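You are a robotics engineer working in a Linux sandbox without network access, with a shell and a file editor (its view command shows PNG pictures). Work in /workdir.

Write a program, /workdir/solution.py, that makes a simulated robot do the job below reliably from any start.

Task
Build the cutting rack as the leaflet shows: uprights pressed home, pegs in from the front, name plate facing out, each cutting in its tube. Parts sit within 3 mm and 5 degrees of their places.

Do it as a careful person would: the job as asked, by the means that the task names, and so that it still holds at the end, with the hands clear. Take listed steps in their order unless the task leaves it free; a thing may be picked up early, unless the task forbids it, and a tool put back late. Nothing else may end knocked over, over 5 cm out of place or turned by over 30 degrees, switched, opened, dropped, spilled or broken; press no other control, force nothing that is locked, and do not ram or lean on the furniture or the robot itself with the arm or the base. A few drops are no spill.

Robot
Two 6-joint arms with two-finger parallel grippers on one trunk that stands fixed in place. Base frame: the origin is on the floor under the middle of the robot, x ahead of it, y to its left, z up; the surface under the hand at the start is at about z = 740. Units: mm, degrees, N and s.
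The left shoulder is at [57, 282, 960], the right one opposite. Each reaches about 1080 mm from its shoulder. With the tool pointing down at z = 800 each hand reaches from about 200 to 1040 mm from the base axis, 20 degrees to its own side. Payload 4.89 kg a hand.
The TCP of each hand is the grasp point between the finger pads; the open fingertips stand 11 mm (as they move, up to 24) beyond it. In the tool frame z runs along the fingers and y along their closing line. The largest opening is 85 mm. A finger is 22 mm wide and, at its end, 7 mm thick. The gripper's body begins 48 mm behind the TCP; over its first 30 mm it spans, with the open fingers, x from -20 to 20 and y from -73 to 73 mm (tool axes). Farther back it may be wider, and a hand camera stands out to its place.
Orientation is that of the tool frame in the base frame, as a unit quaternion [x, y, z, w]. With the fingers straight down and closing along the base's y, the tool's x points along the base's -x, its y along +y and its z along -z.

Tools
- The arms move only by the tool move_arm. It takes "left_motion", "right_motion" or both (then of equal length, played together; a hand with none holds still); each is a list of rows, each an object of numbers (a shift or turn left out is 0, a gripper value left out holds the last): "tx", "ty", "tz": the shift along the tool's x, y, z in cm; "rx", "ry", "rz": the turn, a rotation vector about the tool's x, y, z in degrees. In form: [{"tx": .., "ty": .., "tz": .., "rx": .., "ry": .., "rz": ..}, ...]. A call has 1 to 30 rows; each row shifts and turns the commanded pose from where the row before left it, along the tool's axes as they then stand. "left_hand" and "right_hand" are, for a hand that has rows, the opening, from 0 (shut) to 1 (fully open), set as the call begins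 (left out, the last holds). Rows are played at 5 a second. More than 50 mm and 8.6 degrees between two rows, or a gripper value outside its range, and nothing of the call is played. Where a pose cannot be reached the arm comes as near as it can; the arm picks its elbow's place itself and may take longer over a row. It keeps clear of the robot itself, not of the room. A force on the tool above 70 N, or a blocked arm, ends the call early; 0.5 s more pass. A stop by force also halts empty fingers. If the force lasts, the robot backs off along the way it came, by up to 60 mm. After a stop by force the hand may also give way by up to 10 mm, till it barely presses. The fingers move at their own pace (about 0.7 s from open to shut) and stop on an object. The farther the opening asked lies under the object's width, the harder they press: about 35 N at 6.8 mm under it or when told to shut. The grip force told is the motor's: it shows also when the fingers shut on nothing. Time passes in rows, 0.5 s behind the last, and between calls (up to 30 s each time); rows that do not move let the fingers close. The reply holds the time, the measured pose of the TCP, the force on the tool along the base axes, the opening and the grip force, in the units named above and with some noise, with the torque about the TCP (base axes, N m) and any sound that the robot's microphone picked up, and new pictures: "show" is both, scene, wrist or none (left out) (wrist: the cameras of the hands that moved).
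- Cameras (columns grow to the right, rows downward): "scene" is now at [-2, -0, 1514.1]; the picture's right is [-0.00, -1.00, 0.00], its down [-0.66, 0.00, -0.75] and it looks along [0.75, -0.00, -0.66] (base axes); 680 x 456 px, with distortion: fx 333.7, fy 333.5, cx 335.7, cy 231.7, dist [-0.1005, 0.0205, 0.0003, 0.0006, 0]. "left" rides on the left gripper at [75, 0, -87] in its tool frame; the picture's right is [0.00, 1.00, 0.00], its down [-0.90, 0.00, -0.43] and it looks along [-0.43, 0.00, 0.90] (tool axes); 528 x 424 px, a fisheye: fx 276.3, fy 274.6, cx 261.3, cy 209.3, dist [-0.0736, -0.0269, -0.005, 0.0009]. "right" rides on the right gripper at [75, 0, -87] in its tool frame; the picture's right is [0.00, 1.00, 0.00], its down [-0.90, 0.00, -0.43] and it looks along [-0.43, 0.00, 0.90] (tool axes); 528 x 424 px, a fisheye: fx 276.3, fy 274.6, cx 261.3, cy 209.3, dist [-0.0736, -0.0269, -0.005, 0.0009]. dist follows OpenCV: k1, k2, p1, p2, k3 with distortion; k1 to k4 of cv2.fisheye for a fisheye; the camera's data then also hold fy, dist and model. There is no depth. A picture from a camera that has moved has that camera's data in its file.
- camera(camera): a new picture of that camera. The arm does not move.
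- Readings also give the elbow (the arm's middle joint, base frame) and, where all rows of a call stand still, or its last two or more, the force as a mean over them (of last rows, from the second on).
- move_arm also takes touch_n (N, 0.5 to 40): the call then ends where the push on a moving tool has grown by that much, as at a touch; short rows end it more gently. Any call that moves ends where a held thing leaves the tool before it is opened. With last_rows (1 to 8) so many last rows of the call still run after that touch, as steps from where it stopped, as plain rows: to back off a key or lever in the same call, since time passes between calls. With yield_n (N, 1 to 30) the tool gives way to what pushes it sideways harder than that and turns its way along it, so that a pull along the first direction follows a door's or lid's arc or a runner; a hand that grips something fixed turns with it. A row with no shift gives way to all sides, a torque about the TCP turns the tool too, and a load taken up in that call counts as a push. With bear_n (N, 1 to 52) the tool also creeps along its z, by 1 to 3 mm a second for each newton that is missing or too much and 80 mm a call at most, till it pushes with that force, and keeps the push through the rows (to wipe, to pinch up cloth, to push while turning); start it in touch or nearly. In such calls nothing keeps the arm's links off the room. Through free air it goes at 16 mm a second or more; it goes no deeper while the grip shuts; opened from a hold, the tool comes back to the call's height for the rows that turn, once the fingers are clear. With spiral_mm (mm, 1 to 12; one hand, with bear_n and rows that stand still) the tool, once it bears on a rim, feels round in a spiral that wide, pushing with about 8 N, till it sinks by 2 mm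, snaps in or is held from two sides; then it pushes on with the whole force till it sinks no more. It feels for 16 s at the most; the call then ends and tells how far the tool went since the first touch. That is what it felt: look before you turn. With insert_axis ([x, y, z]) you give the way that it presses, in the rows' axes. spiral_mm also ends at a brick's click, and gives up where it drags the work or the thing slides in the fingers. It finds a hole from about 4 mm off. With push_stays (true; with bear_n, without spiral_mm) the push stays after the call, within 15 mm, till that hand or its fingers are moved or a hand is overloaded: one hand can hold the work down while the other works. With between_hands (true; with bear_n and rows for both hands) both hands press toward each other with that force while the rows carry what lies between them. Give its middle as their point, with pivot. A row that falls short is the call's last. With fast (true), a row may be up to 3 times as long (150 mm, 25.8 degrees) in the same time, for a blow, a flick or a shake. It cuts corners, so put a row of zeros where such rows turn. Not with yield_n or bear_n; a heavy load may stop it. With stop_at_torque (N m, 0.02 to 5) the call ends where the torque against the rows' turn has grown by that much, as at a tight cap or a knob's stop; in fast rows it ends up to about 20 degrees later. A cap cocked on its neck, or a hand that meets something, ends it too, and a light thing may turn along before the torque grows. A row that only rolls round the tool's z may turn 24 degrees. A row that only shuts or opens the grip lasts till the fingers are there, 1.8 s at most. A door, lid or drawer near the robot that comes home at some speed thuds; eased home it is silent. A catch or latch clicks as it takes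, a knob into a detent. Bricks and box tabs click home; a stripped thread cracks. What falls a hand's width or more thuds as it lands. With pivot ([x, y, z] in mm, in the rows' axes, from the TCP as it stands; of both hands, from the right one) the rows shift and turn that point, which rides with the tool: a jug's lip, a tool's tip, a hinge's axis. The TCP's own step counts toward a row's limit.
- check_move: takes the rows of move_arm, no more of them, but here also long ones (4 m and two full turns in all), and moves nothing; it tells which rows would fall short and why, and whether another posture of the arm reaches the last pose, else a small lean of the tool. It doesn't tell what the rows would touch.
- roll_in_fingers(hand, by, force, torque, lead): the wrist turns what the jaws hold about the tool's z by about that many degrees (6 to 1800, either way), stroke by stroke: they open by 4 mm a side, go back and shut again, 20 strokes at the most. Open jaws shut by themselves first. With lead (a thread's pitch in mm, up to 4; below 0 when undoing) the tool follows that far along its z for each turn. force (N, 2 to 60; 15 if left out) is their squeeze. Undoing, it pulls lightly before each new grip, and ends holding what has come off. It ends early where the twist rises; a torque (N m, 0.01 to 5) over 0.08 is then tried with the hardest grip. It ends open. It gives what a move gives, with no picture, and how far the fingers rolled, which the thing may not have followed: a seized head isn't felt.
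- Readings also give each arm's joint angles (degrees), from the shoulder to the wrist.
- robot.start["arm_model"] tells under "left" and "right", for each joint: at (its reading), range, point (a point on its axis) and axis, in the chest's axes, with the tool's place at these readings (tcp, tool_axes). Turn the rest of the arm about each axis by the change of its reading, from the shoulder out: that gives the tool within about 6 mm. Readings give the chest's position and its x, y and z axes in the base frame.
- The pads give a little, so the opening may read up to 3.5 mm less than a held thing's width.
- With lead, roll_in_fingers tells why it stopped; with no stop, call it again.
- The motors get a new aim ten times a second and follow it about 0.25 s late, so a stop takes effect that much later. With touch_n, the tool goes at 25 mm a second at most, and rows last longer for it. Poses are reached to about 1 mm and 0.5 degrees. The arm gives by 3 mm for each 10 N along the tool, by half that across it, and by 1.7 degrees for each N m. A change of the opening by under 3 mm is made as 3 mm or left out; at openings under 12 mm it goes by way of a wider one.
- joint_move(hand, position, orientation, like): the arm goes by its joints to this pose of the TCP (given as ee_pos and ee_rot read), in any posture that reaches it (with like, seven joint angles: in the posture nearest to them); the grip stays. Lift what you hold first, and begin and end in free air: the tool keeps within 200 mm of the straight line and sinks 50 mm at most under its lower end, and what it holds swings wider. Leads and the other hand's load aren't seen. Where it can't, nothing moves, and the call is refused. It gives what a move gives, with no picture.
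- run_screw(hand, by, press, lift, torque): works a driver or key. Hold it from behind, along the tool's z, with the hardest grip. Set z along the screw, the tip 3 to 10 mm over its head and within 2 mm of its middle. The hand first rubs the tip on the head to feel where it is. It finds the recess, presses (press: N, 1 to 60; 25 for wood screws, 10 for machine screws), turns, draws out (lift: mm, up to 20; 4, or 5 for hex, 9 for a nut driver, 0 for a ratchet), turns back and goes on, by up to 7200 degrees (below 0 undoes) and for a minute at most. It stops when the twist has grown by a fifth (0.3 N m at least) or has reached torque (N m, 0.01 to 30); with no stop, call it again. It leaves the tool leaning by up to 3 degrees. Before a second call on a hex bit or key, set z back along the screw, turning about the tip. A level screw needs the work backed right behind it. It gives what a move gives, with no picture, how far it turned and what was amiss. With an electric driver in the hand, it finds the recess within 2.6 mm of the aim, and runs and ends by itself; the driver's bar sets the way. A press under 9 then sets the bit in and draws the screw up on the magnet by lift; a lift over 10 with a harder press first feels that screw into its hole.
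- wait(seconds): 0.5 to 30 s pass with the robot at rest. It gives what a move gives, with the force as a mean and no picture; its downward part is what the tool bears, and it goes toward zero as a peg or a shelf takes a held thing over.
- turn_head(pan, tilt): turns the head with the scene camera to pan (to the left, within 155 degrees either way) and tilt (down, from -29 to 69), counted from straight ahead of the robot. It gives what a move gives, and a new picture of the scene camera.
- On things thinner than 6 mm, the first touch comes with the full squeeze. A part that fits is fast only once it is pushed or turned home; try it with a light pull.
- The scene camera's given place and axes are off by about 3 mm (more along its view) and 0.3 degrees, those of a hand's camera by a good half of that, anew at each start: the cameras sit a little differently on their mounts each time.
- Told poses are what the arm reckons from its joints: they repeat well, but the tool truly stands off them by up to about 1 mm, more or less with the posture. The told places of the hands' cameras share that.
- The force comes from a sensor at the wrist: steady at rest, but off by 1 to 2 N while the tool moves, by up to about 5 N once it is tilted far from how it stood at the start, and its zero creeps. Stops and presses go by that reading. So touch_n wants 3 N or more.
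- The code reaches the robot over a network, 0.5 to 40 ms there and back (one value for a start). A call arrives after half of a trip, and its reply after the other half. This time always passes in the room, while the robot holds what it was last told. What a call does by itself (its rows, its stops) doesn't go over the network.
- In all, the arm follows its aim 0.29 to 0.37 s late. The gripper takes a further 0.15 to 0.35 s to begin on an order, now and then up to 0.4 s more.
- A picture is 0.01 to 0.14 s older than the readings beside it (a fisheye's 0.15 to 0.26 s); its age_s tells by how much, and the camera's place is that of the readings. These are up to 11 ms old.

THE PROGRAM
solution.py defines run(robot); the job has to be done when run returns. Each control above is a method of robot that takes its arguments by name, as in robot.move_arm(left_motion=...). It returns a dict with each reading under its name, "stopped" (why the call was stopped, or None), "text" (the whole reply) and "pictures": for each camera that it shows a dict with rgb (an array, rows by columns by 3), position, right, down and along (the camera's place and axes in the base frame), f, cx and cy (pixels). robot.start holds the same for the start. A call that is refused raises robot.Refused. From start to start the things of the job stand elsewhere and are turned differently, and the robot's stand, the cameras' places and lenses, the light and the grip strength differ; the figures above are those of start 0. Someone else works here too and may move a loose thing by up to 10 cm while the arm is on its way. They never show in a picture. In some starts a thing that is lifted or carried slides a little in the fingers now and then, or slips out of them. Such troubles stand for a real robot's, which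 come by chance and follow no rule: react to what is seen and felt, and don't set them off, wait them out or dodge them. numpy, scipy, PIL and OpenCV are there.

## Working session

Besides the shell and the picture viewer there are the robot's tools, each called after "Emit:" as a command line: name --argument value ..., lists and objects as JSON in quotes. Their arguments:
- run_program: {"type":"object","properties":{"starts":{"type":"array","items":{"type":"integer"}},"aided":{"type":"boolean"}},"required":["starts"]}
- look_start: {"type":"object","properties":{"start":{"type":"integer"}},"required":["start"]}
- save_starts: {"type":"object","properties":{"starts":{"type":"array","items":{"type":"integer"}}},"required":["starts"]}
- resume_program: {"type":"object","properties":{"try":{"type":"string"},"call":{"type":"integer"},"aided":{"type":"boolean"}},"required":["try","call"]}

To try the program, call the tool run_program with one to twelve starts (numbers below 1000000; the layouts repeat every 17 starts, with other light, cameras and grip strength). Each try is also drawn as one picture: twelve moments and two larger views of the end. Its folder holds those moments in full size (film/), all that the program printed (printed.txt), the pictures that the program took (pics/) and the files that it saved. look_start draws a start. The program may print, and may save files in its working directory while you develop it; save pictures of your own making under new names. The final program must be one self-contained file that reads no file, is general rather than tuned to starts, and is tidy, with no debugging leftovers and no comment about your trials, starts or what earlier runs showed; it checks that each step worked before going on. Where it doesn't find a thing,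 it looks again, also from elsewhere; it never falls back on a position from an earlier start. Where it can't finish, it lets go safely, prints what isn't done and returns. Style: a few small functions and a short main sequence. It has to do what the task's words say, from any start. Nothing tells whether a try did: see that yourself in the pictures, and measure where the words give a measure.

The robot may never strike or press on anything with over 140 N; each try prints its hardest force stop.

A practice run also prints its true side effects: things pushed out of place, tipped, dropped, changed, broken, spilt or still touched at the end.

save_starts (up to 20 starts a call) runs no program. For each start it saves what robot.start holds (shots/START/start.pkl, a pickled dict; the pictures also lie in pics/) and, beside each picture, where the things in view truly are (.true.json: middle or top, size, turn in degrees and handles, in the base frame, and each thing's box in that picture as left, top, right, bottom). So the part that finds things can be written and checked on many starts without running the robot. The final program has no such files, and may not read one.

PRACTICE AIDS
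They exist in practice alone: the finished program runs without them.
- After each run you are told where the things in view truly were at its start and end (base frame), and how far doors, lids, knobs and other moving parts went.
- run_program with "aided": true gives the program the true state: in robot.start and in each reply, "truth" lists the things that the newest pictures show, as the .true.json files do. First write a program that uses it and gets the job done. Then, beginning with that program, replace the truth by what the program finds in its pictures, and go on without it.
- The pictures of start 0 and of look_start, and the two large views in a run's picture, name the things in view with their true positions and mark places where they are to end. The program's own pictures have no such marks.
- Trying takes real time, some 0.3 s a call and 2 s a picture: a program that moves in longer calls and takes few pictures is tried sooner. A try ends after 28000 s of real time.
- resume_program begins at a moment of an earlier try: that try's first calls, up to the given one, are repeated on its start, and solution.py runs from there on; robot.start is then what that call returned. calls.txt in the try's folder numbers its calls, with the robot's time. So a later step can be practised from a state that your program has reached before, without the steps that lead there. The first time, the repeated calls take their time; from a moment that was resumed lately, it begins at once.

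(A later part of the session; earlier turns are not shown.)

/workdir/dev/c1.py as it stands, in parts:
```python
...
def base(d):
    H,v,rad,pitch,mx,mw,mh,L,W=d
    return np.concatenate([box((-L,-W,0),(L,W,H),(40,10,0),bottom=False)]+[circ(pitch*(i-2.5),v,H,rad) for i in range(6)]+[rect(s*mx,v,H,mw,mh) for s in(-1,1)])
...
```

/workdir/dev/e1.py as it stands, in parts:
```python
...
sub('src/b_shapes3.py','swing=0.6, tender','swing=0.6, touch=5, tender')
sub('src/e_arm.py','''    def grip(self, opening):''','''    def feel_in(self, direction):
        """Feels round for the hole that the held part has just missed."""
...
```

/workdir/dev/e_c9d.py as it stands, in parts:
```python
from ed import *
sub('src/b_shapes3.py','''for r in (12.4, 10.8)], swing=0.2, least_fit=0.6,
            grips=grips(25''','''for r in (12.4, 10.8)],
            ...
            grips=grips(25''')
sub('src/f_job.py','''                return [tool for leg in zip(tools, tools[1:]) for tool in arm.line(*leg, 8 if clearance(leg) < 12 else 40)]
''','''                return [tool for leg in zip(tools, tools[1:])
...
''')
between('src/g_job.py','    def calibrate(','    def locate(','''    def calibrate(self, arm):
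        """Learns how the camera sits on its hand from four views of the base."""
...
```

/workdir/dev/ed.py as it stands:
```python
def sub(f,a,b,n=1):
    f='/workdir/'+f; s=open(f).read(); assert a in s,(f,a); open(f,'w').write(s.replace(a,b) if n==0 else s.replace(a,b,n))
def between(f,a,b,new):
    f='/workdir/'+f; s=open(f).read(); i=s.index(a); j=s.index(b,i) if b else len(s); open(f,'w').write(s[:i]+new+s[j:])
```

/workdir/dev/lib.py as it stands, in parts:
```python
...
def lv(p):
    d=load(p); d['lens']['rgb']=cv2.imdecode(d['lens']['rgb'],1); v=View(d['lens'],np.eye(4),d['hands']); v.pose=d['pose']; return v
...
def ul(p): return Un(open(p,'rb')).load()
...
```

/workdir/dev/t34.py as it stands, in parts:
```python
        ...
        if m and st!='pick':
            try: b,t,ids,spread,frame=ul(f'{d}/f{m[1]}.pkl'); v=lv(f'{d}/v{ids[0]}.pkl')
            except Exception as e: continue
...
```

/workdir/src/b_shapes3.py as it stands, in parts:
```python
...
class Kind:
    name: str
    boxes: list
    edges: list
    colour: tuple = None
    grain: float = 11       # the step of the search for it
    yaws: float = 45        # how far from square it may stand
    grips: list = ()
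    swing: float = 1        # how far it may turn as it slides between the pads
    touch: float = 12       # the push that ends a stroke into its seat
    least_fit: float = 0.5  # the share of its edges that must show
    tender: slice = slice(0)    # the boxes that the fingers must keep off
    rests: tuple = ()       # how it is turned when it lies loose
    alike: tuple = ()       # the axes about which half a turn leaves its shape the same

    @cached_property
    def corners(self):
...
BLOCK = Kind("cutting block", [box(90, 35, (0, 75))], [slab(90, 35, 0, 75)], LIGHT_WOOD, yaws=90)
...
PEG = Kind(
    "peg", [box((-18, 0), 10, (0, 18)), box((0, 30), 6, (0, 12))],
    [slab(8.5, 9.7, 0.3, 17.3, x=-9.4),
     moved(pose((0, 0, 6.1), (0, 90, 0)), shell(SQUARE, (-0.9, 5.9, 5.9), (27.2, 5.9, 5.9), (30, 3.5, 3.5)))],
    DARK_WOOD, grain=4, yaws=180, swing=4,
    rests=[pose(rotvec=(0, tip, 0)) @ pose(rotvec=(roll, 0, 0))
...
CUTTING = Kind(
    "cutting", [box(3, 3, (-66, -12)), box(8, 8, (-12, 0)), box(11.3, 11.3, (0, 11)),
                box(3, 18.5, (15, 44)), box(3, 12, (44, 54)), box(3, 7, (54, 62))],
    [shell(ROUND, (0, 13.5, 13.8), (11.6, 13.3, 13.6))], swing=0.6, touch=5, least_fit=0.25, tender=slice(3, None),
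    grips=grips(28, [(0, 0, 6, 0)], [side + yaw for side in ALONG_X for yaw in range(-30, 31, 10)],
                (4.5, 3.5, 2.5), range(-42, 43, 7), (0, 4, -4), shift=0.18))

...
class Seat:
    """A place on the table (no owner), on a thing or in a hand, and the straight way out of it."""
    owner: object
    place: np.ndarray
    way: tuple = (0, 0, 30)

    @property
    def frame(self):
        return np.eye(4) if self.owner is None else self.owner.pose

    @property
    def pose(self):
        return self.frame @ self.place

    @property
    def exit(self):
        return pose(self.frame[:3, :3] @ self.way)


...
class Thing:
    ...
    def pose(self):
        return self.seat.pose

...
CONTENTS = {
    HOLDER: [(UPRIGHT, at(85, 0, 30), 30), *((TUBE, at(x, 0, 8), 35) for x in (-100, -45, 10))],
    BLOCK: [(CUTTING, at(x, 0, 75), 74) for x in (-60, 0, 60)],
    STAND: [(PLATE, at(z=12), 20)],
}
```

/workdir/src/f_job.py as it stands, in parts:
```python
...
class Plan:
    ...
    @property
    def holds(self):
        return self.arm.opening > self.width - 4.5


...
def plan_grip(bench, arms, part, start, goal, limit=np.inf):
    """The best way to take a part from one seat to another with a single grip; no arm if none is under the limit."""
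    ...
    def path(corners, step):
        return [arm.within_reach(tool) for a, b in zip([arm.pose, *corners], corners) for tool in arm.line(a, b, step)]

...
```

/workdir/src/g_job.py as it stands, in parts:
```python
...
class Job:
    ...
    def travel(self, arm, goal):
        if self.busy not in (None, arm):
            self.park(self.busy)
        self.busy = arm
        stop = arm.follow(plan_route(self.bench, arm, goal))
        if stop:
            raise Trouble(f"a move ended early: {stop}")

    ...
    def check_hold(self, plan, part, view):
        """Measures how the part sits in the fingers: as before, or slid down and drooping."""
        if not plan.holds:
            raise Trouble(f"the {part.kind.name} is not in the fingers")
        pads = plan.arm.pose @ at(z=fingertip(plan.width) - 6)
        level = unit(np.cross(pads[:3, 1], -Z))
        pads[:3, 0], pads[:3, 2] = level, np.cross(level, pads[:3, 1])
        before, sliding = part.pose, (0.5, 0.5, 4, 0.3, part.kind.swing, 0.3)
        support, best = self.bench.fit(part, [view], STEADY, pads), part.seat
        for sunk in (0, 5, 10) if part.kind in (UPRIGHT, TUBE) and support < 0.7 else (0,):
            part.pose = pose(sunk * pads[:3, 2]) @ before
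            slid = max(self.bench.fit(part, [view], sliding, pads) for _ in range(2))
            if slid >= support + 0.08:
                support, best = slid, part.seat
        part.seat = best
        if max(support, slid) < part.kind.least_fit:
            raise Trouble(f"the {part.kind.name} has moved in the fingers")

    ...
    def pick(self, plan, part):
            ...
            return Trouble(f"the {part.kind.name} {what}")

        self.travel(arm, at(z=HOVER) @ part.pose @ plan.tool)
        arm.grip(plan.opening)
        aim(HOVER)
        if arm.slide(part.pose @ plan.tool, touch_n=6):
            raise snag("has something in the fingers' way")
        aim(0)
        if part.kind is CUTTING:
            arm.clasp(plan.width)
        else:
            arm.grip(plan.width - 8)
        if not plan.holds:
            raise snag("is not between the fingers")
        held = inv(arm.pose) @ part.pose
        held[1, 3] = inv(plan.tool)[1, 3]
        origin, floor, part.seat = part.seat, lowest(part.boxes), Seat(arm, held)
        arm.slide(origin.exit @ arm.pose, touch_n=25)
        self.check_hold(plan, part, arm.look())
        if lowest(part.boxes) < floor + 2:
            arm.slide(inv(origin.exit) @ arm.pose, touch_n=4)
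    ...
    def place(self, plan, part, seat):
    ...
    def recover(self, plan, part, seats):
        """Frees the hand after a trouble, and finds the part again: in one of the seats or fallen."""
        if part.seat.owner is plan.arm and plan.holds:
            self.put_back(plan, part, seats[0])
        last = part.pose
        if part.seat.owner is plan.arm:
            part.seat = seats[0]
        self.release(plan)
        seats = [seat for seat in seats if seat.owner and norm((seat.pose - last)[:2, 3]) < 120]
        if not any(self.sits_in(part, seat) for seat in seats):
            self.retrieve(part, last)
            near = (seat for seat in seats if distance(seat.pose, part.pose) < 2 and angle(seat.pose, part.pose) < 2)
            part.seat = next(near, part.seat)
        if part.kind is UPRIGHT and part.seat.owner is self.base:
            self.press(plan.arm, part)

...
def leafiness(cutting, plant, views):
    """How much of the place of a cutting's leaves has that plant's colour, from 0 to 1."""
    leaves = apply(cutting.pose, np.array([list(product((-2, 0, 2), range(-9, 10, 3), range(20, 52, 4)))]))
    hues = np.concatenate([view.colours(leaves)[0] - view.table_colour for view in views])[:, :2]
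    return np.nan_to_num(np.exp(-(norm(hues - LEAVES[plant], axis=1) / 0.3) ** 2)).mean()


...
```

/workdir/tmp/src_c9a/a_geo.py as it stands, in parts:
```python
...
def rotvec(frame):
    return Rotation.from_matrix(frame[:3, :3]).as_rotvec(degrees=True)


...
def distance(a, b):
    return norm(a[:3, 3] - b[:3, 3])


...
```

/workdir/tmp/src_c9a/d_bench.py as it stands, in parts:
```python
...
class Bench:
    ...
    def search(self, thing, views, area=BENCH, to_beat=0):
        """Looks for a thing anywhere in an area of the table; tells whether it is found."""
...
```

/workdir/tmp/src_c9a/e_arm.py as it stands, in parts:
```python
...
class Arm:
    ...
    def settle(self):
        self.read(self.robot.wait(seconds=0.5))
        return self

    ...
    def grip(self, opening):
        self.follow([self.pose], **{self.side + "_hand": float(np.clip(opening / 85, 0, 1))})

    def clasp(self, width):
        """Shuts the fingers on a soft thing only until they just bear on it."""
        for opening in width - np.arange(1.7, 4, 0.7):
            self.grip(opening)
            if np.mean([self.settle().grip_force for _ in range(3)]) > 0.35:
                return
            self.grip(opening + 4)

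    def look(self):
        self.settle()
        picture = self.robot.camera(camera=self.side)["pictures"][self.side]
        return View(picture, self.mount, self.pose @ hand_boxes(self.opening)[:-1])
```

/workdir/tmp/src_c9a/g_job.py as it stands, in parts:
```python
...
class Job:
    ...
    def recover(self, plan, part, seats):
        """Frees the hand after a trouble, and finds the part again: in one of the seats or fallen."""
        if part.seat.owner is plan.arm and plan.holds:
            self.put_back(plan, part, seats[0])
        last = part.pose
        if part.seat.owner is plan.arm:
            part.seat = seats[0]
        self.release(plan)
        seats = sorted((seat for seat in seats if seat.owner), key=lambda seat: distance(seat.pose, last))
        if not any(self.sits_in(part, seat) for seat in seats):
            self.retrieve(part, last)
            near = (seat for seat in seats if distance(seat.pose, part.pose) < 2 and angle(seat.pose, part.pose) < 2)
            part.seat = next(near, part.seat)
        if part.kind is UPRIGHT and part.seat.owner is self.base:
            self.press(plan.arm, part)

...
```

Emit:
resume_program --try "045_start208" --call 712 --aided true

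```text
start 208: the program ran to its end; ended at 1089 s after 8 calls; force stops 0; side effects: rack shoot is still touched; picture: runs/050_start208/film.png
truly, at the start (base frame, mm): rack base middle [779.0, 85.0, 756.0], turned -90.0 degrees; locking peg middle [617.0, 441.0, 749.0], turned -91.0 degrees; locking peg middle [606.0, 504.0, 749.0], turned -37.0 degrees; dark rail middle [655.0, 90.0, 756.0], turned -91.0 degrees; green rail middle [882.0, 107.0, 756.0], turned -90.0 degrees; rooting tube middle [629.0, 357.0, 808.0], turned -88.0 degrees; pothos cutting middle [715.0, -334.0, 812.0], turned -58.0 degrees; rooting tube middle [684.0, 359.0, 808.0], turned -88.0 degrees; inch plant cutting middle [832.0, 533.0, 812.0], turned -71.0 degrees; rooting tube middle [739.0, 361.0, 808.0], turned -88.0 degrees; coleus cutting middle [719.0, 493.0, 812.0], turned -71.0 degrees; rooting tube middle [620.0, -164.0, 808.0], turned -91.0 degrees; pothos cutting middle [816.0, -270.0, 812.0], turned -58.0 degrees; rooting tube middle [675.0, -166.0, 808.0], turned -91.0 degrees; inch plant cutting middle [776.0, 513.0, 812.0], turned -71.0 degrees; rooting tube middle [730.0, -167.0, 808.0], turned -91.0 degrees
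truly, at the end (base frame, mm): rack base middle [779.0, 85.0, 756.0], turned -90.0 degrees; locking peg middle [782.0, 260.0, 851.0], turned -90.0 degrees; locking peg middle [781.0, -90.0, 851.0], turned -90.0 degrees; dark rail middle [784.0, 85.0, 793.0], turned -90.0 degrees; green rail middle [784.0, 85.0, 838.0], turned -90.0 degrees; rooting tube middle [784.0, -45.0, 807.0], turned -89.0 degrees; pothos cutting middle [784.0, 215.0, 864.0], turned -90.0 degrees; rooting tube middle [784.0, 162.0, 807.0], turned -90.0 degrees; inch plant cutting middle [832.0, 533.0, 812.0], turned -71.0 degrees; rooting tube middle [784.0, 214.0, 807.0], turned -90.0 degrees; coleus cutting middle [784.0, -44.0, 864.0], turned -89.0 degrees; rooting tube middle [785.0, 7.0, 807.0], turned -90.0 degrees; pothos cutting middle [783.0, 59.0, 864.0], turned -90.0 degrees; rooting tube middle [784.0, 59.0, 807.0], turned -90.0 degrees; inch plant cutting middle [775.0, 513.0, 875.0], turned -71.0 degrees; rooting tube middle [784.0, 110.0, 807.0], turned -90.0 degrees
start 26.9 0.3 -0.3 None [[[749.0, 876.0]]]
0 26.9 0.4 -0.6 None [[[756.0, 883.0]]]
1 26.9 0.6 -0.3 None [[[764.0, 891.0]]]
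2 26.9 0.3 -0.6 None [[[771.0, 898.0]]]
3 26.9 0.5 -0.6 None [[[780.0, 907.0]]]
4 26.9 0.3 -1.0 None [[[787.0, 914.0]]]
5 26.9 0.0 -0.9 None [[[795.0, 922.0]]]
6 26.9 0.6 -1.5 None [[[803.0, 930.0]]]
7 26.9 0.6 -0.3 None [[[811.0, 938.0]]]
```

```bash
cd /workdir && cat > solution.py <<'EOF'
def run(robot):
    def show(r,t):
        c=[[v for k,v in x.items() if 'middle' in k or 'top' in k] for x in r.get('truth',[]) if 'inch' in x.get('name','')]
        print(t,r['left_opening'],r['left_grip_force'],r['stopped'],c[-1:],end='; ')
    for k in range(10):
        r=robot.move_arm(left_motion=[{'tz':-.39}]*19,touch_n=25,show='wrist'); show(r,k)
        r=robot.move_arm(left_motion=[{'tz':.39}]*19,touch_n=5)
EOF
```

```text
(no output)
```

Emit:
resume_program --try "045_start208" --call 712 --aided true

```text
start 208: the program ran to its end; ended at 1170 s after 20 calls; force stops 0; side effects: none; picture: runs/051_start208/film.png
truly, at the start (base frame, mm): rack base middle [779.0, 85.0, 756.0], turned -90.0 degrees; locking peg middle [617.0, 441.0, 749.0], turned -91.0 degrees; locking peg middle [606.0, 504.0, 749.0], turned -37.0 degrees; dark rail middle [655.0, 90.0, 756.0], turned -91.0 degrees; green rail middle [882.0, 107.0, 756.0], turned -90.0 degrees; rooting tube middle [629.0, 357.0, 808.0], turned -88.0 degrees; pothos cutting middle [715.0, -334.0, 812.0], turned -58.0 degrees; rooting tube middle [684.0, 359.0, 808.0], turned -88.0 degrees; inch plant cutting middle [832.0, 533.0, 812.0], turned -71.0 degrees; rooting tube middle [739.0, 361.0, 808.0], turned -88.0 degrees; coleus cutting middle [719.0, 493.0, 812.0], turned -71.0 degrees; rooting tube middle [620.0, -164.0, 808.0], turned -91.0 degrees; pothos cutting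 middle [816.0, -270.0, 812.0], turned -58.0 degrees; rooting tube middle [675.0, -166.0, 808.0], turned -91.0 degrees; inch plant cutting middle [776.0, 513.0, 812.0], turned -71.0 degrees; rooting tube middle [730.0, -167.0, 808.0], turned -91.0 degrees
truly, at the end (base frame, mm): rack base middle [779.0, 85.0, 756.0], turned -90.0 degrees; locking peg middle [782.0, 260.0, 851.0], turned -90.0 degrees; locking peg middle [781.0, -90.0, 851.0], turned -90.0 degrees; dark rail middle [784.0, 85.0, 793.0], turned -90.0 degrees; green rail middle [784.0, 85.0, 838.0], turned -90.0 degrees; rooting tube middle [784.0, -45.0, 807.0], turned -89.0 degrees; pothos cutting middle [784.0, 215.0, 864.0], turned -90.0 degrees; rooting tube middle [784.0, 162.0, 807.0], turned -90.0 degrees; inch plant cutting middle [832.0, 533.0, 812.0], turned -71.0 degrees; rooting tube middle [784.0, 214.0, 807.0], turned -90.0 degrees; coleus cutting middle [784.0, -44.0, 864.0], turned -89.0 degrees; rooting tube middle [785.0, 7.0, 807.0], turned -90.0 degrees; pothos cutting middle [783.0, 59.0, 864.0], turned -90.0 degrees; rooting tube middle [784.0, 59.0, 807.0], turned -90.0 degrees; inch plant cutting middle [775.0, 513.0, 812.0], turned -71.0 degrees; rooting tube middle [784.0, 110.0, 807.0], turned -90.0 degrees
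0 26.5 0.0 None [[[749.0, 876.0]]]; 1 26.5 0.2 None [[[749.0, 876.0]]]; 2 26.5 0.0 None [[[749.0, 876.0]]]; 3 26.5 0.1 None [[[749.0, 876.0]]]; 4 26.5 0.0 None [[[749.0, 876.0]]]; 5 26.5 0.0 None [[[749.0, 876.0]]]; 6 26.5 0.0 None [[[749.0, 876.0]]]; 7 26.5 0.1 None [[[749.0, 876.0]]]; 8 26.5 0.2 None [[[749.0, 876.0]]]; 9 26.5 0.0 None [[[749.0, 876.0]]];
```

```bash
cd /workdir && sed -i 's/    for k in range(10):/    robot.wait(seconds=0.7)\n    for k in range(14):/' solution.py
```

```text
(no output)
```

Emit:
resume_program --try "045_start208" --call 712 --aided true

```text
start 208: the program ran to its end; ended at 1207 s after 29 calls; force stops 0; side effects: none; picture: runs/052_start208/film.png
truly, at the start (base frame, mm): rack base middle [779.0, 85.0, 756.0], turned -90.0 degrees; locking peg middle [617.0, 441.0, 749.0], turned -91.0 degrees; locking peg middle [606.0, 504.0, 749.0], turned -37.0 degrees; dark rail middle [655.0, 90.0, 756.0], turned -91.0 degrees; green rail middle [882.0, 107.0, 756.0], turned -90.0 degrees; rooting tube middle [629.0, 357.0, 808.0], turned -88.0 degrees; pothos cutting middle [715.0, -334.0, 812.0], turned -58.0 degrees; rooting tube middle [684.0, 359.0, 808.0], turned -88.0 degrees; inch plant cutting middle [832.0, 533.0, 812.0], turned -71.0 degrees; rooting tube middle [739.0, 361.0, 808.0], turned -88.0 degrees; coleus cutting middle [719.0, 493.0, 812.0], turned -71.0 degrees; rooting tube middle [620.0, -164.0, 808.0], turned -91.0 degrees; pothos cutting middle [816.0, -270.0, 812.0], turned -58.0 degrees; rooting tube middle [675.0, -166.0, 808.0], turned -91.0 degrees; inch plant cutting middle [776.0, 513.0, 812.0], turned -71.0 degrees; rooting tube middle [730.0, -167.0, 808.0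], turned -91.0 degrees
truly, at the end (base frame, mm): rack base middle [779.0, 85.0, 756.0], turned -90.0 degrees; locking peg middle [782.0, 260.0, 851.0], turned -90.0 degrees; locking peg middle [781.0, -90.0, 851.0], turned -90.0 degrees; dark rail middle [784.0, 85.0, 793.0], turned -90.0 degrees; green rail middle [784.0, 85.0, 838.0], turned -90.0 degrees; rooting tube middle [784.0, -45.0, 807.0], turned -89.0 degrees; pothos cutting middle [784.0, 215.0, 864.0], turned -90.0 degrees; rooting tube middle [784.0, 162.0, 807.0], turned -90.0 degrees; inch plant cutting middle [832.0, 533.0, 812.0], turned -71.0 degrees; rooting tube middle [784.0, 214.0, 807.0], turned -90.0 degrees; coleus cutting middle [784.0, -44.0, 864.0], turned -89.0 degrees; rooting tube middle [785.0, 7.0, 807.0], turned -90.0 degrees; pothos cutting middle [783.0, 59.0, 864.0], turned -90.0 degrees; rooting tube middle [784.0, 59.0, 807.0], turned -90.0 degrees; inch plant cutting middle [775.0, 513.0, 812.0], turned -72.0 degrees; rooting tube middle [784.0, 110.0, 807.0], turned -90.0 degrees
0 26.5 0.0 None [[[749.0, 876.0]]]; 1 26.5 0.1 None [[[749.0, 876.0]]]; 2 26.9 0.8 None [[[823.0, 949.0]]]; 3 26.5 0.0 None [[[749.0, 876.0]]]; 4 26.5 0.0 None [[[749.0, 876.0]]]; 5 26.9 0.7 None [[[823.0, 950.0]]]; 6 26.9 0.9 None [[[823.0, 950.0]]]; 7 26.9 0.9 None [[[823.0, 950.0]]]; 8 26.9 0.7 None [[[823.0, 950.0]]]; 9 26.9 0.5 None [[[823.0, 949.0]]]; 10 26.5 0.0 None [[[749.0, 876.0]]]; 11 26.5 0.1 None [[[749.0, 876.0]]]; 12 26.5 0.0 None [[[749.0, 876.0]]]; 13 26.5 0.2 None [[[749.0, 876.0]]];
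```

```bash
cd /workdir/dev && export OMP_NUM_THREADS=1 OPENBLAS_NUM_THREADS=1; python3 - <<'EOF'
import glob,re,collections,numpy as np
C=collections.defaultdict(list)
for f in sorted(glob.glob('/workdir/runs/0*/log.txt')):
    for l in open(f):
        m=re.search(r'grip (2[56]\.\d) -> ([\d.]+) ([\d.]+)',l)
        if m and float(m[3])<10: C[m[1],round(float(m[2])*2.5)/2.5].append(float(m[3]))
for a in sorted({k[0] for k in C}): print(a,*(f'{k[1]:.1f}:{np.mean(v):.2f}({len(v)})' for k,v in sorted(C.items()) if k[0]==a))
EOF
cat > t35.py <<'EOF'
from lib import *
import re,collections
R=collections.defaultdict(list)
for f in sorted(glob.glob('/workdir/runs/045*/log.txt')+glob.glob('/workdir/runs/024*/log.txt')):
    st=None; d=os.path.dirname(f); seen=set()
    for l in open(f):
        m=re.search(r'(PICK|PLACE|RECOVER) cutting',l)
        if m: st=m[1]
        m=re.search(r'fit(\d+) v(\d+) cutting (HELD )?sup ([\d.]+)',l)
        if m and m[2] not in seen:
            seen.add(m[2])
            b,t,ids,spread,frame=ul(f'{d}/f{m[1]}.pkl'); v=lv(f'{d}/v{ids[0]}.pkl')
            R[st,m[3]].append((round(float(leafiness(t,t.plant,[v])),2),float(m[4]),t.plant[:2],d[14:].replace('start',''),int(m[1])))
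for k,a in R.items(): print(k,len(a),'median',np.median([x[0] for x in a]),sorted(a)[:9],'\n   sup',sorted(a,key=lambda x:x[1])[:5])
EOF
python3 t35.py
```

```text
25.6 24.4:2.33(3) 25.2:0.00(1) 25.6:0.88(5) 26.0:0.77(9) 26.4:1.37(3)
25.7 24.4:1.90(7) 24.8:1.75(2) 25.6:0.78(26) 26.0:0.74(9) 26.4:0.56(7)
25.8 24.4:1.35(2) 24.8:2.10(4) 25.6:0.69(12) 26.0:0.58(10) 26.4:0.71(18) 26.8:0.85(2) 27.2:0.90(3)
25.9 24.8:2.80(1) 25.6:0.82(21) 26.0:0.78(8) 26.4:0.71(17) 26.8:0.63(3) 27.2:1.20(1)
26.0 25.2:2.20(1) 25.6:0.78(13) 26.0:0.66(7) 26.4:0.61(35) 26.8:0.76(7) 27.2:0.63(9)
26.1 25.6:0.55(10) 26.0:0.75(6) 26.4:0.71(26) 26.8:0.92(8) 27.2:0.58(22)
26.2 25.6:0.64(12) 26.0:0.62(6) 26.4:0.54(28) 26.8:0.59(9) 27.2:0.54(17)
26.3 25.6:0.76(10) 26.0:0.63(33) 26.4:0.67(158) 26.8:0.61(90) 27.2:0.64(68)
26.4 26.4:0.70(1)
26.5 26.4:0.75(17) 26.8:0.32(5) 27.2:0.43(14)
26.6 27.2:0.60(1)
26.7 26.4:0.40(2) 26.8:0.47(7) 27.2:0.34(27)
26.8 27.2:0.60(1)
26.9 27.2:0.90(1)
('PICK', None) 251 median 0.28 [(0.04, 0.41, 'po', '045_204', 410), (0.04, 0.7, 'in', '024_18', 350), (0.05, 0.28, 'po', '045_204', 408), (0.05, 0.76, 'co', '024_21', 390), (0.06, 0.61, 'co', '024_24', 340), (0.06, 0.68, 'po', '045_208', 401), (0.06, 0.78, 'co', '024_27', 358), (0.06, 0.79, 'po', '024_21', 350), (0.06, 0.81, 'co', '045_209', 398)] 
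   sup [(0.07, 0.19, 'po', '045_204', 403), (0.32, 0.28, 'co', '024_25', 320), (0.05, 0.28, 'po', '045_204', 408), (0.4, 0.29, 'co', '024_27', 380), (0.29, 0.29, 'co', '024_27', 422)]
('PICK', 'HELD ') 125 median 0.28 [(0.01, 0.42, 'co', '024_27', 383), (0.02, 0.44, 'in', '045_208', 463), (0.02, 0.52, 'po', '045_204', 411), (0.04, 0.75, 'co', '024_18', 374), (0.05, 0.86, 'co', '024_20', 345), (0.05, 0.89, 'co', '024_24', 315), (0.06, 0.24, 'in', '024_23', 443), (0.06, 0.59, 'po', '045_208', 402), (0.06, 0.78, 'co', '024_27', 359)] 
   sup [(0.06, 0.24, 'in', '024_23', 443), (0.35, 0.4, 'in', '045_207', 426), (0.22, 0.41, 'co', '024_25', 323), (0.01, 0.42, 'co', '024_27', 383), (0.38, 0.43, 'po', '045_206', 361)]
('PLACE', 'HELD ') 262 median 0.24 [(0.0, 0.3, 'co', '024_27', 391), (0.0, 0.45, 'co', '024_27', 406), (0.0, 0.53, 'co', '024_27', 386), (0.0, 0.53, 'co', '024_27', 396), (0.0, 0.56, 'co', '024_27', 401), (0.02, 0.34, 'in', '024_23', 451), (0.02, 0.53, 'in', '024_23', 446), (0.03, 0.56, 'in', '045_208', 466), (0.03, 0.87, 'po', '045_204', 414)] 
   sup [(0.0, 0.3, 'co', '024_27', 391), (0.02, 0.34, 'in', '024_23', 451), (0.04, 0.44, 'in', '045_208', 471), (0.31, 0.45, 'po', '024_24', 304), (0.0, 0.45, 'co', '024_27', 406)]
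('PLACE', None) 160 median 0.29 [(0.0, 0.33, 'co', '024_27', 412), (0.0, 0.48, 'co', '024_27', 414), (0.01, 0.15, 'in', '024_23', 457), (0.02, 0.22, 'in', '045_208', 482), (0.04, 0.36, 'in', '045_208', 484), (0.04, 0.52, 'in', '024_23', 459), (0.05, 0.53, 'in', '045_204', 539), (0.05, 0.58, 'po', '045_204', 425), (0.05, 0.67, 'in', '024_21', 464)] 
   sup [(0.01, 0.15, 'in', '024_23', 457), (0.28, 0.19, 'po', '045_206', 413), (0.81, 0.22, 'co', '024_27', 375), (0.02, 0.22, 'in', '045_208', 482), (0.61, 0.26, 'in', '024_21', 426)]
('RECOVER', None) 7 median 0.5 [(0.0, 0.48, 'co', '024_27', 417), (0.04, 0.32, 'in', '045_208', 487), (0.04, 0.52, 'in', '024_23', 462), (0.5, 0.73, 'in', '024_23', 465), (0.56, 0.47, 'po', '045_204', 406), (0.79, 0.56, 'co', '024_27', 378), (0.8, 0.33, 'co', '024_27', 420)] 
   sup [(0.04, 0.32, 'in', '045_208', 487), (0.8, 0.33, 'co', '024_27', 420), (0.56, 0.47, 'po', '045_204', 406), (0.0, 0.48, 'co', '024_27', 417), (0.04, 0.52, 'in', '024_23', 462)]
```

```bash
cd /workdir/dev && cat > e_c9e.py <<'EOF'
from ed import *
between('src/e_arm.py','    def clasp(','    def look(','''    def bears(self):
        """Tells whether the fingers bear on something. On a soft thing their force comes and goes."""
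        return self.grip_force > 0.25 or any(self.settle().grip_force > 0.25 for _ in range(7))

''')
sub('src/f_job.py','''    @property
    def holds(self):
        return self.arm.opening > self.width - 4.5
''','''    def holds(self):
        return self.arm.opening > self.width - 4.5 and self.arm.bears()
''')
sub('src/g_job.py','plan.holds','plan.holds()',0)
sub('src/g_job.py','''        if part.kind is CUTTING:
            arm.clasp(plan.width)
        else:
            arm.grip(plan.width - 8)
''','''        arm.grip(plan.width - part.kind.squeeze - 0.1 * len(part.snags))
''')
sub('src/g_job.py','''                arm.grip(plan.width - 8)
        return left < 2''','''                arm.grip(plan.width - PEG.squeeze)
        return left < 2''')
sub('src/g_job.py','''        seats = [seat for seat in seats if seat.owner and norm((seat.pose - last)[:2, 3]) < 120]
''','''        seats = sorted((seat for seat in seats if seat.owner), key=lambda seat: distance(seat.pose, last))
''')
sub('src/b_shapes3.py','''    swing: float = 1 ''','''    squeeze: float = 8      # how far under its width the fingers are sent
    swing: float = 1 ''')
sub('src/b_shapes3.py','''(11.6, 13.3, 13.6))], swing=0.6, touch=5, least_fit=0.25, tender=slice(3, None),
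''','''(11.6, 13.3, 13.6))],
    squeeze=1.7, swing=0.6, touch=5, least_fit=0.25, tender=slice(3, None),
''')
EOF
python3 e_c9e.py; cat > exp6.py <<'EOF'

def _b(j):
    rng=np.random.default_rng(1); all_grips=list(CUTTING.grips)
    for rep,part in product(range(5),j.bench.all(CUTTING)):
        seat=part.seat; part.snags=()
        CUTTING.grips=all_grips if rep<2 else [(c+rng.uniform(0,60),w,t) for c,w,t in all_grips]
        plan=plan_grip(j.bench,j.arms,part,seat,seat); arm=plan.arm
        if not arm: continue
        home=min((Seat(seat.owner,p,(0,0,74)) for _,p,_ in CONTENTS[BLOCK]),key=lambda s:distance(s.pose,seat.pose))
        try:
            j.pick(plan,part)
            j.travel(arm,pose(j.base.pose[:3,3]+(-20,0,230),rotvec(at(yaw=rng.uniform(-25,25))@arm.pose)))
            j.place(plan,part,home)
        except Trouble as e:
            print(e)
            try: j.recover(plan,part,[seat,home])
            except Trouble as e: print(e); return
Job.build=_b
EOF
cd ..; EXTRA=dev/exp6.py ./mk.sh
```

```text
1539 solution.py
```

Emit:
run_program --starts '[208,212,23,27,13,204]'

```text
start 208: the program ran to its end; ended at 1597 s after 935 calls; force stops 0; side effects: none; picture: runs/053_start208/film.png
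truly, at the start (base frame, mm): rack base middle [779.0, 85.0, 756.0], turned -90.0 degrees; locking peg middle [617.0, 441.0, 749.0], turned -91.0 degrees; locking peg middle [606.0, 504.0, 749.0], turned -37.0 degrees; dark rail middle [655.0, 90.0, 756.0], turned -91.0 degrees; green rail middle [882.0, 107.0, 756.0], turned -90.0 degrees; rooting tube middle [629.0, 357.0, 808.0], turned -88.0 degrees; pothos cutting middle [715.0, -334.0, 812.0], turned -58.0 degrees; rooting tube middle [684.0, 359.0, 808.0], turned -88.0 degrees; inch plant cutting middle [832.0, 533.0, 812.0], turned -71.0 degrees; rooting tube middle [739.0, 361.0, 808.0], turned -88.0 degrees; coleus cutting middle [719.0, 493.0, 812.0], turned -71.0 degrees; rooting tube middle [620.0, -164.0, 808.0], turned -91.0 degrees; pothos cutting middle [816.0, -270.0, 812.0], turned -58.0 degrees; rooting tube middle [675.0, -166.0, 808.0], turned -91.0 degrees; inch plant cutting middle [776.0, 513.0, 812.0], turned -71.0 degrees; rooting tube middle [730.0, -167.0, 808.0], turned -91.0 degrees
truly, at the end (base frame, mm): rack base middle [779.0, 85.0, 756.0], turned -90.0 degrees; locking peg middle [617.0, 441.0, 749.0], turned -91.0 degrees; locking peg middle [606.0, 504.0, 749.0], turned -37.0 degrees; dark rail middle [655.0, 90.0, 756.0], turned -91.0 degrees; green rail middle [882.0, 107.0, 756.0], turned -90.0 degrees; rooting tube middle [629.0, 357.0, 808.0], turned -88.0 degrees; pothos cutting middle [714.0, -334.0, 812.0], turned -57.0 degrees; rooting tube middle [684.0, 359.0, 808.0], turned -88.0 degrees; inch plant cutting middle [831.0, 532.0, 812.0], turned -69.0 degrees; rooting tube middle [739.0, 361.0, 808.0], turned -88.0 degrees; coleus cutting middle [717.0,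 492.0, 812.0], turned -79.0 degrees; rooting tube middle [620.0, -164.0, 808.0], turned -91.0 degrees; pothos cutting middle [815.0, -270.0, 812.0], turned -59.0 degrees; rooting tube middle [675.0, -166.0, 808.0], turned -91.0 degrees; inch plant cutting middle [774.0, 513.0, 812.0], turned -70.0 degrees; rooting tube middle [730.0, -167.0, 808.0], turned -91.0 degrees
the cutting is not in the fingers
the cutting is not in the fingers
the cutting is not in the fingers
The rack is built.

start 212: the program ran to its end; ended at 1584 s after 927 calls; force stops 0; side effects: none; picture: runs/053_start212/film.png
truly, at the start (base frame, mm): rack base middle [866.0, -14.0, 756.0], turned -92.0 degrees; locking peg middle [698.0, 347.0, 749.0], turned -110.0 degrees; locking peg middle [732.0, 450.0, 749.0], turned -112.0 degrees; dark rail middle [715.0, 2.0, 756.0], turned -87.0 degrees; green rail middle [972.0, -9.0, 756.0], turned -85.0 degrees; rooting tube middle [760.0, 267.0, 808.0], turned -93.0 degrees; pothos cutting middle [879.0, -355.0, 812.0], turned -101.0 degrees; rooting tube middle [815.0, 264.0, 808.0], turned -93.0 degrees; inch plant cutting middle [941.0, 431.0, 812.0], turned -55.0 degrees; rooting tube middle [870.0, 261.0, 808.0], turned -93.0 degrees; coleus cutting middle [843.0, 363.0, 812.0], turned -55.0 degrees; rooting tube middle [730.0, -265.0, 808.0], turned -90.0 degrees; pothos cutting middle [997.0, -378.0, 812.0], turned -101.0 degrees; rooting tube middle [785.0, -265.0, 808.0], turned -90.0 degrees; inch plant cutting middle [892.0, 397.0, 812.0], turned -55.0 degrees; rooting tube middle [840.0, -265.0, 808.0], turned -90.0 degrees
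truly, at the end (base frame, mm): rack base middle [866.0, -14.0, 756.0], turned -92.0 degrees; locking peg middle [698.0, 347.0, 749.0], turned -110.0 degrees; locking peg middle [732.0, 450.0, 749.0], turned -112.0 degrees; dark rail middle [715.0, 2.0, 756.0], turned -87.0 degrees; green rail middle [972.0, -9.0, 756.0], turned -85.0 degrees; rooting tube middle [760.0, 267.0, 808.0], turned -93.0 degrees; pothos cutting middle [879.0, -354.0, 812.0], turned -101.0 degrees; rooting tube middle [815.0, 264.0, 808.0], turned -93.0 degrees; inch plant cutting middle [940.0, 430.0, 812.0], turned -47.0 degrees; rooting tube middle [870.0, 261.0, 808.0], turned -93.0 degrees; coleus cutting middle [841.0, 362.0, 812.0], turned -54.0 degrees; rooting tube middle [730.0, -265.0, 808.0], turned -90.0 degrees; pothos cutting middle [995.0, -378.0, 812.0], turned -102.0 degrees; rooting tube middle [785.0, -265.0, 808.0], turned -90.0 degrees; inch plant cutting middle [890.0, 396.0, 812.0], turned -57.0 degrees; rooting tube middle [840.0, -265.0, 808.0], turned -90.0 degrees
the cutting is not in the fingers
the cutting is not between the fingers
the cutting is not in the fingers
The rack is built.

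start 23: the program ran to its end; ended at 1697 s after 971 calls; force stops 0; side effects: none; picture: runs/053_start23/film.png
truly, at the start (base frame, mm): rack base middle [875.0, 95.0, 756.0], turned -91.0 degrees; locking peg middle [697.0, 421.0, 749.0], turned -114.0 degrees; locking peg middle [745.0, 538.0, 749.0], turned -99.0 degrees; dark rail middle [739.0, 101.0, 756.0], turned -100.0 degrees; green rail middle [991.0, 91.0, 756.0], turned -89.0 degrees; rooting tube middle [798.0, 380.0, 808.0], turned -93.0 degrees; pothos cutting middle [794.0, -255.0, 812.0], turned -103.0 degrees; rooting tube middle [853.0, 377.0, 808.0], turned -93.0 degrees; inch plant cutting middle [984.0, 476.0, 812.0], turned -111.0 degrees; rooting tube middle [908.0, 374.0, 808.0], turned -93.0 degrees; coleus cutting middle [872.0, 519.0, 812.0], turned -111.0 degrees; rooting tube middle [730.0, -165.0, 808.0], turned -90.0 degrees; pothos cutting middle [911.0, -281.0, 812.0], turned -103.0 degrees; rooting tube middle [785.0, -165.0, 808.0], turned -90.0 degrees; inch plant cutting middle [928.0, 497.0, 812.0], turned -111.0 degrees; rooting tube middle [840.0, -165.0, 808.0], turned -90.0 degrees
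truly, at the end (base frame, mm): rack base middle [875.0, 95.0, 756.0], turned -91.0 degrees; locking peg middle [697.0, 421.0, 749.0], turned -114.0 degrees; locking peg middle [745.0, 538.0, 749.0], turned -99.0 degrees; dark rail middle [739.0, 101.0, 756.0], turned -100.0 degrees; green rail middle [991.0, 91.0, 756.0], turned -89.0 degrees; rooting tube middle [798.0, 380.0, 808.0], turned -93.0 degrees; pothos cutting middle [796.0, -256.0, 812.0], turned -110.0 degrees; rooting tube middle [853.0, 377.0, 808.0], turned -93.0 degrees; inch plant cutting middle [983.0, 475.0, 812.0], turned -112.0 degrees; rooting tube middle [908.0, 374.0, 808.0], turned -93.0 degrees; coleus cutting middle [872.0, 519.0, 812.0], turned -111.0 degrees; rooting tube middle [730.0, -165.0, 808.0], turned -90.0 degrees; pothos cutting middle [913.0, -281.0, 812.0], turned -104.0 degrees; rooting tube middle [785.0, -165.0, 808.0], turned -90.0 degrees; inch plant cutting middle [928.0, 497.0, 812.0], turned -112.0 degrees; rooting tube middle [840.0, -165.0, 808.0], turned -90.0 degrees
the cutting is not between the fingers
the cutting does not go in
The rack is built.

start 27: the program ran to its end; ended at 1432 s after 811 calls; force stops 0; side effects: none; picture: runs/053_start27/film.png
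truly, at the start (base frame, mm): rack base middle [854.0, 4.0, 756.0], turned -98.0 degrees; locking peg middle [810.0, 408.0, 749.0], turned -101.0 degrees; locking peg middle [707.0, 336.0, 749.0], turned -55.0 degrees; dark rail middle [720.0, 6.0, 756.0], turned -92.0 degrees; green rail middle [979.0, 16.0, 756.0], turned -89.0 degrees; rooting tube middle [730.0, 265.0, 808.0], turned -90.0 degrees; pothos cutting middle [822.0, -411.0, 812.0], turned -77.0 degrees; rooting tube middle [785.0, 265.0, 808.0], turned -90.0 degrees; inch plant cutting middle [1031.0, 381.0, 812.0], turned -79.0 degrees; rooting tube middle [840.0, 265.0, 808.0], turned -90.0 degrees; coleus cutting middle [913.0, 359.0, 812.0], turned -79.0 degrees; rooting tube middle [777.0, -255.0, 808.0], turned -96.0 degrees; pothos cutting middle [939.0, -385.0, 812.0], turned -77.0 degrees; rooting tube middle [832.0, -260.0, 808.0], turned -96.0 degrees; inch plant cutting middle [972.0, 370.0, 812.0], turned -79.0 degrees; rooting tube middle [886.0, -266.0, 808.0], turned -96.0 degrees
truly, at the end (base frame, mm): rack base middle [854.0, 4.0, 756.0], turned -98.0 degrees; locking peg middle [810.0, 408.0, 749.0], turned -101.0 degrees; locking peg middle [707.0, 336.0, 749.0], turned -55.0 degrees; dark rail middle [720.0, 6.0, 756.0], turned -92.0 degrees; green rail middle [979.0, 16.0, 756.0], turned -89.0 degrees; rooting tube middle [730.0, 265.0, 808.0], turned -90.0 degrees; pothos cutting middle [822.0, -411.0, 812.0], turned -78.0 degrees; rooting tube middle [785.0, 265.0, 808.0], turned -90.0 degrees; inch plant cutting middle [1033.0, 382.0, 812.0], turned -79.0 degrees; rooting tube middle [840.0, 265.0, 808.0], turned -90.0 degrees; coleus cutting middle [915.0, 359.0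, 812.0], turned -80.0 degrees; rooting tube middle [777.0, -255.0, 808.0], turned -96.0 degrees; pothos cutting middle [939.0, -385.0, 812.0], turned -78.0 degrees; rooting tube middle [832.0, -260.0, 808.0], turned -96.0 degrees; inch plant cutting middle [974.0, 371.0, 812.0], turned -80.0 degrees; rooting tube middle [886.0, -266.0, 808.0], turned -96.0 degrees
the cutting is not in the fingers
The rack is built.

start 13: the program ran to its end; ended at 835 s after 493 calls; force stops 0; side effects: none; picture: runs/053_start13/film.png
truly, at the start (base frame, mm): rack base middle [835.0, 8.0, 756.0], turned -93.0 degrees; locking peg middle [725.0, 343.0, 749.0], turned -103.0 degrees; locking peg middle [739.0, 433.0, 749.0], turned -83.0 degrees; dark rail middle [734.0, 11.0, 756.0], turned -88.0 degrees; green rail middle [978.0, -16.0, 756.0], turned -88.0 degrees; rooting tube middle [730.0, 265.0, 808.0], turned -90.0 degrees; pothos cutting middle [880.0, -361.0, 812.0], turned -105.0 degrees; rooting tube middle [785.0, 265.0, 808.0], turned -90.0 degrees; inch plant cutting middle [975.0, 417.0, 812.0], turned -66.0 degrees; rooting tube middle [840.0, 265.0, 808.0], turned -90.0 degrees; coleus cutting middle [865.0, 369.0, 812.0], turned -66.0 degrees; rooting tube middle [728.0, -271.0, 808.0], turned -89.0 degrees; pothos cutting middle [996.0, -392.0, 812.0], turned -105.0 degrees; rooting tube middle [783.0, -270.0, 808.0], turned -89.0 degrees; inch plant cutting middle [920.0, 393.0, 812.0], turned -66.0 degrees; rooting tube middle [837.0, -268.0, 808.0], turned -89.0 degrees
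truly, at the end (base frame, mm): rack base middle [835.0, 8.0, 756.0], turned -93.0 degrees; locking peg middle [725.0, 343.0, 749.0], turned -103.0 degrees; locking peg middle [739.0, 433.0, 749.0], turned -83.0 degrees; dark rail middle [734.0, 11.0, 756.0], turned -88.0 degrees; green rail middle [978.0, -16.0, 756.0], turned -88.0 degrees; rooting tube middle [730.0, 265.0, 808.0], turned -90.0 degrees; pothos cutting middle [880.0, -361.0, 812.0], turned -104.0 degrees; rooting tube middle [785.0, 265.0, 808.0], turned -90.0 degrees; inch plant cutting middle [975.0, 418.0, 812.0], turned -167.0 degrees; rooting tube middle [840.0, 265.0, 808.0], turned -90.0 degrees; coleus cutting middle [865.0, 370.0, 812.0], turned -67.0 degrees; rooting tube middle [728.0, -271.0, 808.0], turned -89.0 degrees; pothos cutting middle [996.0, -391.0, 812.0], turned -104.0 degrees; rooting tube middle [783.0, -270.0, 808.0], turned -89.0 degrees; inch plant cutting middle [920.0, 394.0, 812.0], turned -67.0 degrees; rooting tube middle [837.0, -268.0, 808.0], turned -89.0 degrees
the cutting is not in the fingers
a cutting has fallen
The rack is built.

start 204: the program ran to its end; ended at 1347 s after 770 calls; force stops 0; side effects: none; picture: runs/053_start204/film.png
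truly, at the start (base frame, mm): rack base middle [846.0, 56.0, 756.0], turned -93.0 degrees; locking peg middle [785.0, 388.0, 749.0], turned -107.0 degrees; locking peg middle [818.0, 463.0, 749.0], turned -63.0 degrees; dark rail middle [720.0, 54.0, 756.0], turned -93.0 degrees; green rail middle [988.0, 46.0, 756.0], turned -90.0 degrees; rooting tube middle [751.0, 315.0, 808.0], turned -90.0 degrees; pothos cutting middle [818.0, -329.0, 812.0], turned -107.0 degrees; rooting tube middle [806.0, 316.0, 808.0], turned -90.0 degrees; inch plant cutting middle [1016.0, 459.0, 812.0], turned -85.0 degrees; rooting tube middle [861.0, 316.0, 808.0], turned -90.0 degrees; coleus cutting middle [896.0, 447.0, 812.0], turned -85.0 degrees; rooting tube middle [745.0, -208.0, 808.0], turned -94.0 degrees; pothos cutting middle [933.0, -363.0, 812.0], turned -107.0 degrees; rooting tube middle [800.0, -212.0, 808.0], turned -94.0 degrees; inch plant cutting middle [956.0, 453.0, 812.0], turned -85.0 degrees; rooting tube middle [854.0, -215.0, 808.0], turned -94.0 degrees
truly, at the end (base frame, mm): rack base middle [846.0, 56.0, 756.0], turned -93.0 degrees; locking peg middle [785.0, 388.0, 749.0], turned -107.0 degrees; locking peg middle [818.0, 463.0, 749.0], turned -63.0 degrees; dark rail middle [720.0, 54.0, 756.0], turned -93.0 degrees; green rail middle [988.0, 46.0, 756.0], turned -90.0 degrees; rooting tube middle [751.0, 315.0, 808.0], turned -90.0 degrees; pothos cutting middle [817.0, -328.0, 812.0], turned -104.0 degrees; rooting tube middle [806.0, 316.0, 808.0], turned -90.0 degrees; inch plant cutting middle [1017.0, 459.0, 812.0], turned -85.0 degrees; rooting tube middle [861.0, 316.0, 808.0], turned -90.0 degrees; coleus cutting middle [898.0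, 447.0, 812.0], turned -82.0 degrees; rooting tube middle [745.0, -208.0, 808.0], turned -94.0 degrees; pothos cutting middle [933.0, -363.0, 812.0], turned -107.0 degrees; rooting tube middle [800.0, -212.0, 808.0], turned -94.0 degrees; inch plant cutting middle [958.0, 453.0, 812.0], turned -84.0 degrees; rooting tube middle [854.0, -215.0, 808.0], turned -94.0 degrees
the cutting is not in the fingers
the cutting is not between the fingers
The rack is built.
```

```bash
cd /workdir && cat > dev/cl.py <<'EOF'
import glob,re,sys
for f in sorted(glob.glob(f'/workdir/runs/{sys.argv[1]}*/log.txt')):
    out=[]
    for l in open(f):
        m=re.search(r'grip (2[56]\.\d) -> ([\d.]+) ([\d.]+)',l)
        if m: out.append(m[2][1:])
        if 'TROUBLE' in l: out.append('<'+l.split('TROUBLE in ')[1].strip()[:50]+'>')
    print(f[14:-8].replace('start',''),' '.join(out))
EOF
python3 dev/cl.py 053
```

```text
053_13 6.2 6.2 7.0 6.2 7.0 7.4 7.0 5.8 6.2 6.2 6.2 7.0 7.0 7.0 7.0 <check_hold : the cutting is not in the fingers> <recover : a cutting has fallen>
053_204 6.4 6.8 6.8 6.4 6.8 7.2 6.4 6.4 6.8 6.8 <check_hold : the cutting is not in the fingers> 6.8 6.8 6.0 6.8 <pick : the cutting is not between the fingers> 7.2 6.4 6.8 6.8 6.4 6.8 6.8 6.4 6.4 7.2 6.4
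053_208 6.9 6.9 6.0 6.9 7.1 6.5 6.5 6.9 6.9 6.5 6.9 6.9 6.9 6.5 6.5 <check_hold : the cutting is not in the fingers> 7.1 6.5 6.9 6.5 6.9 6.9 <check_hold : the cutting is not in the fingers> 7.1 6.5 6.9 6.9 6.0 6.5 7.1 6.5 6.9 <check_hold : the cutting is not in the fingers>
053_212 6.7 6.7 6.7 6.7 6.7 6.7 6.1 6.4 6.4 6.4 6.4 6.7 6.7 6.7 6.7 <check_hold : the cutting is not in the fingers> 6.7 6.1 6.4 6.7 <pick : the cutting is not between the fingers> 6.1 6.4 6.7 6.1 6.4 6.4 <check_hold : the cutting is not in the fingers> 6.7 6.7 6.7 6.7 6.4
053_23 6.8 6.8 6.0 6.4 6.4 6.4 6.4 6.4 6.4 6.8 6.8 6.0 6.8 6.8 6.8 6.4 6.4 6.8 7.2 6.4 6.4 6.8 <pick : the cutting is not between the fingers> 6.8 6.4 6.8 6.8 6.8 6.4 6.4 6.8 <place : the cutting does not go in> <place : the cutting does not go in>
053_27 6.4 6.4 6.8 6.8 6.8 6.8 7.2 6.4 6.4 6.8 6.4 6.8 6.8 6.8 6.4 6.4 6.8 6.8 <check_hold : the cutting is not in the fingers> 6.4 6.8 6.8 7.2 6.4 6.8 7.2
```

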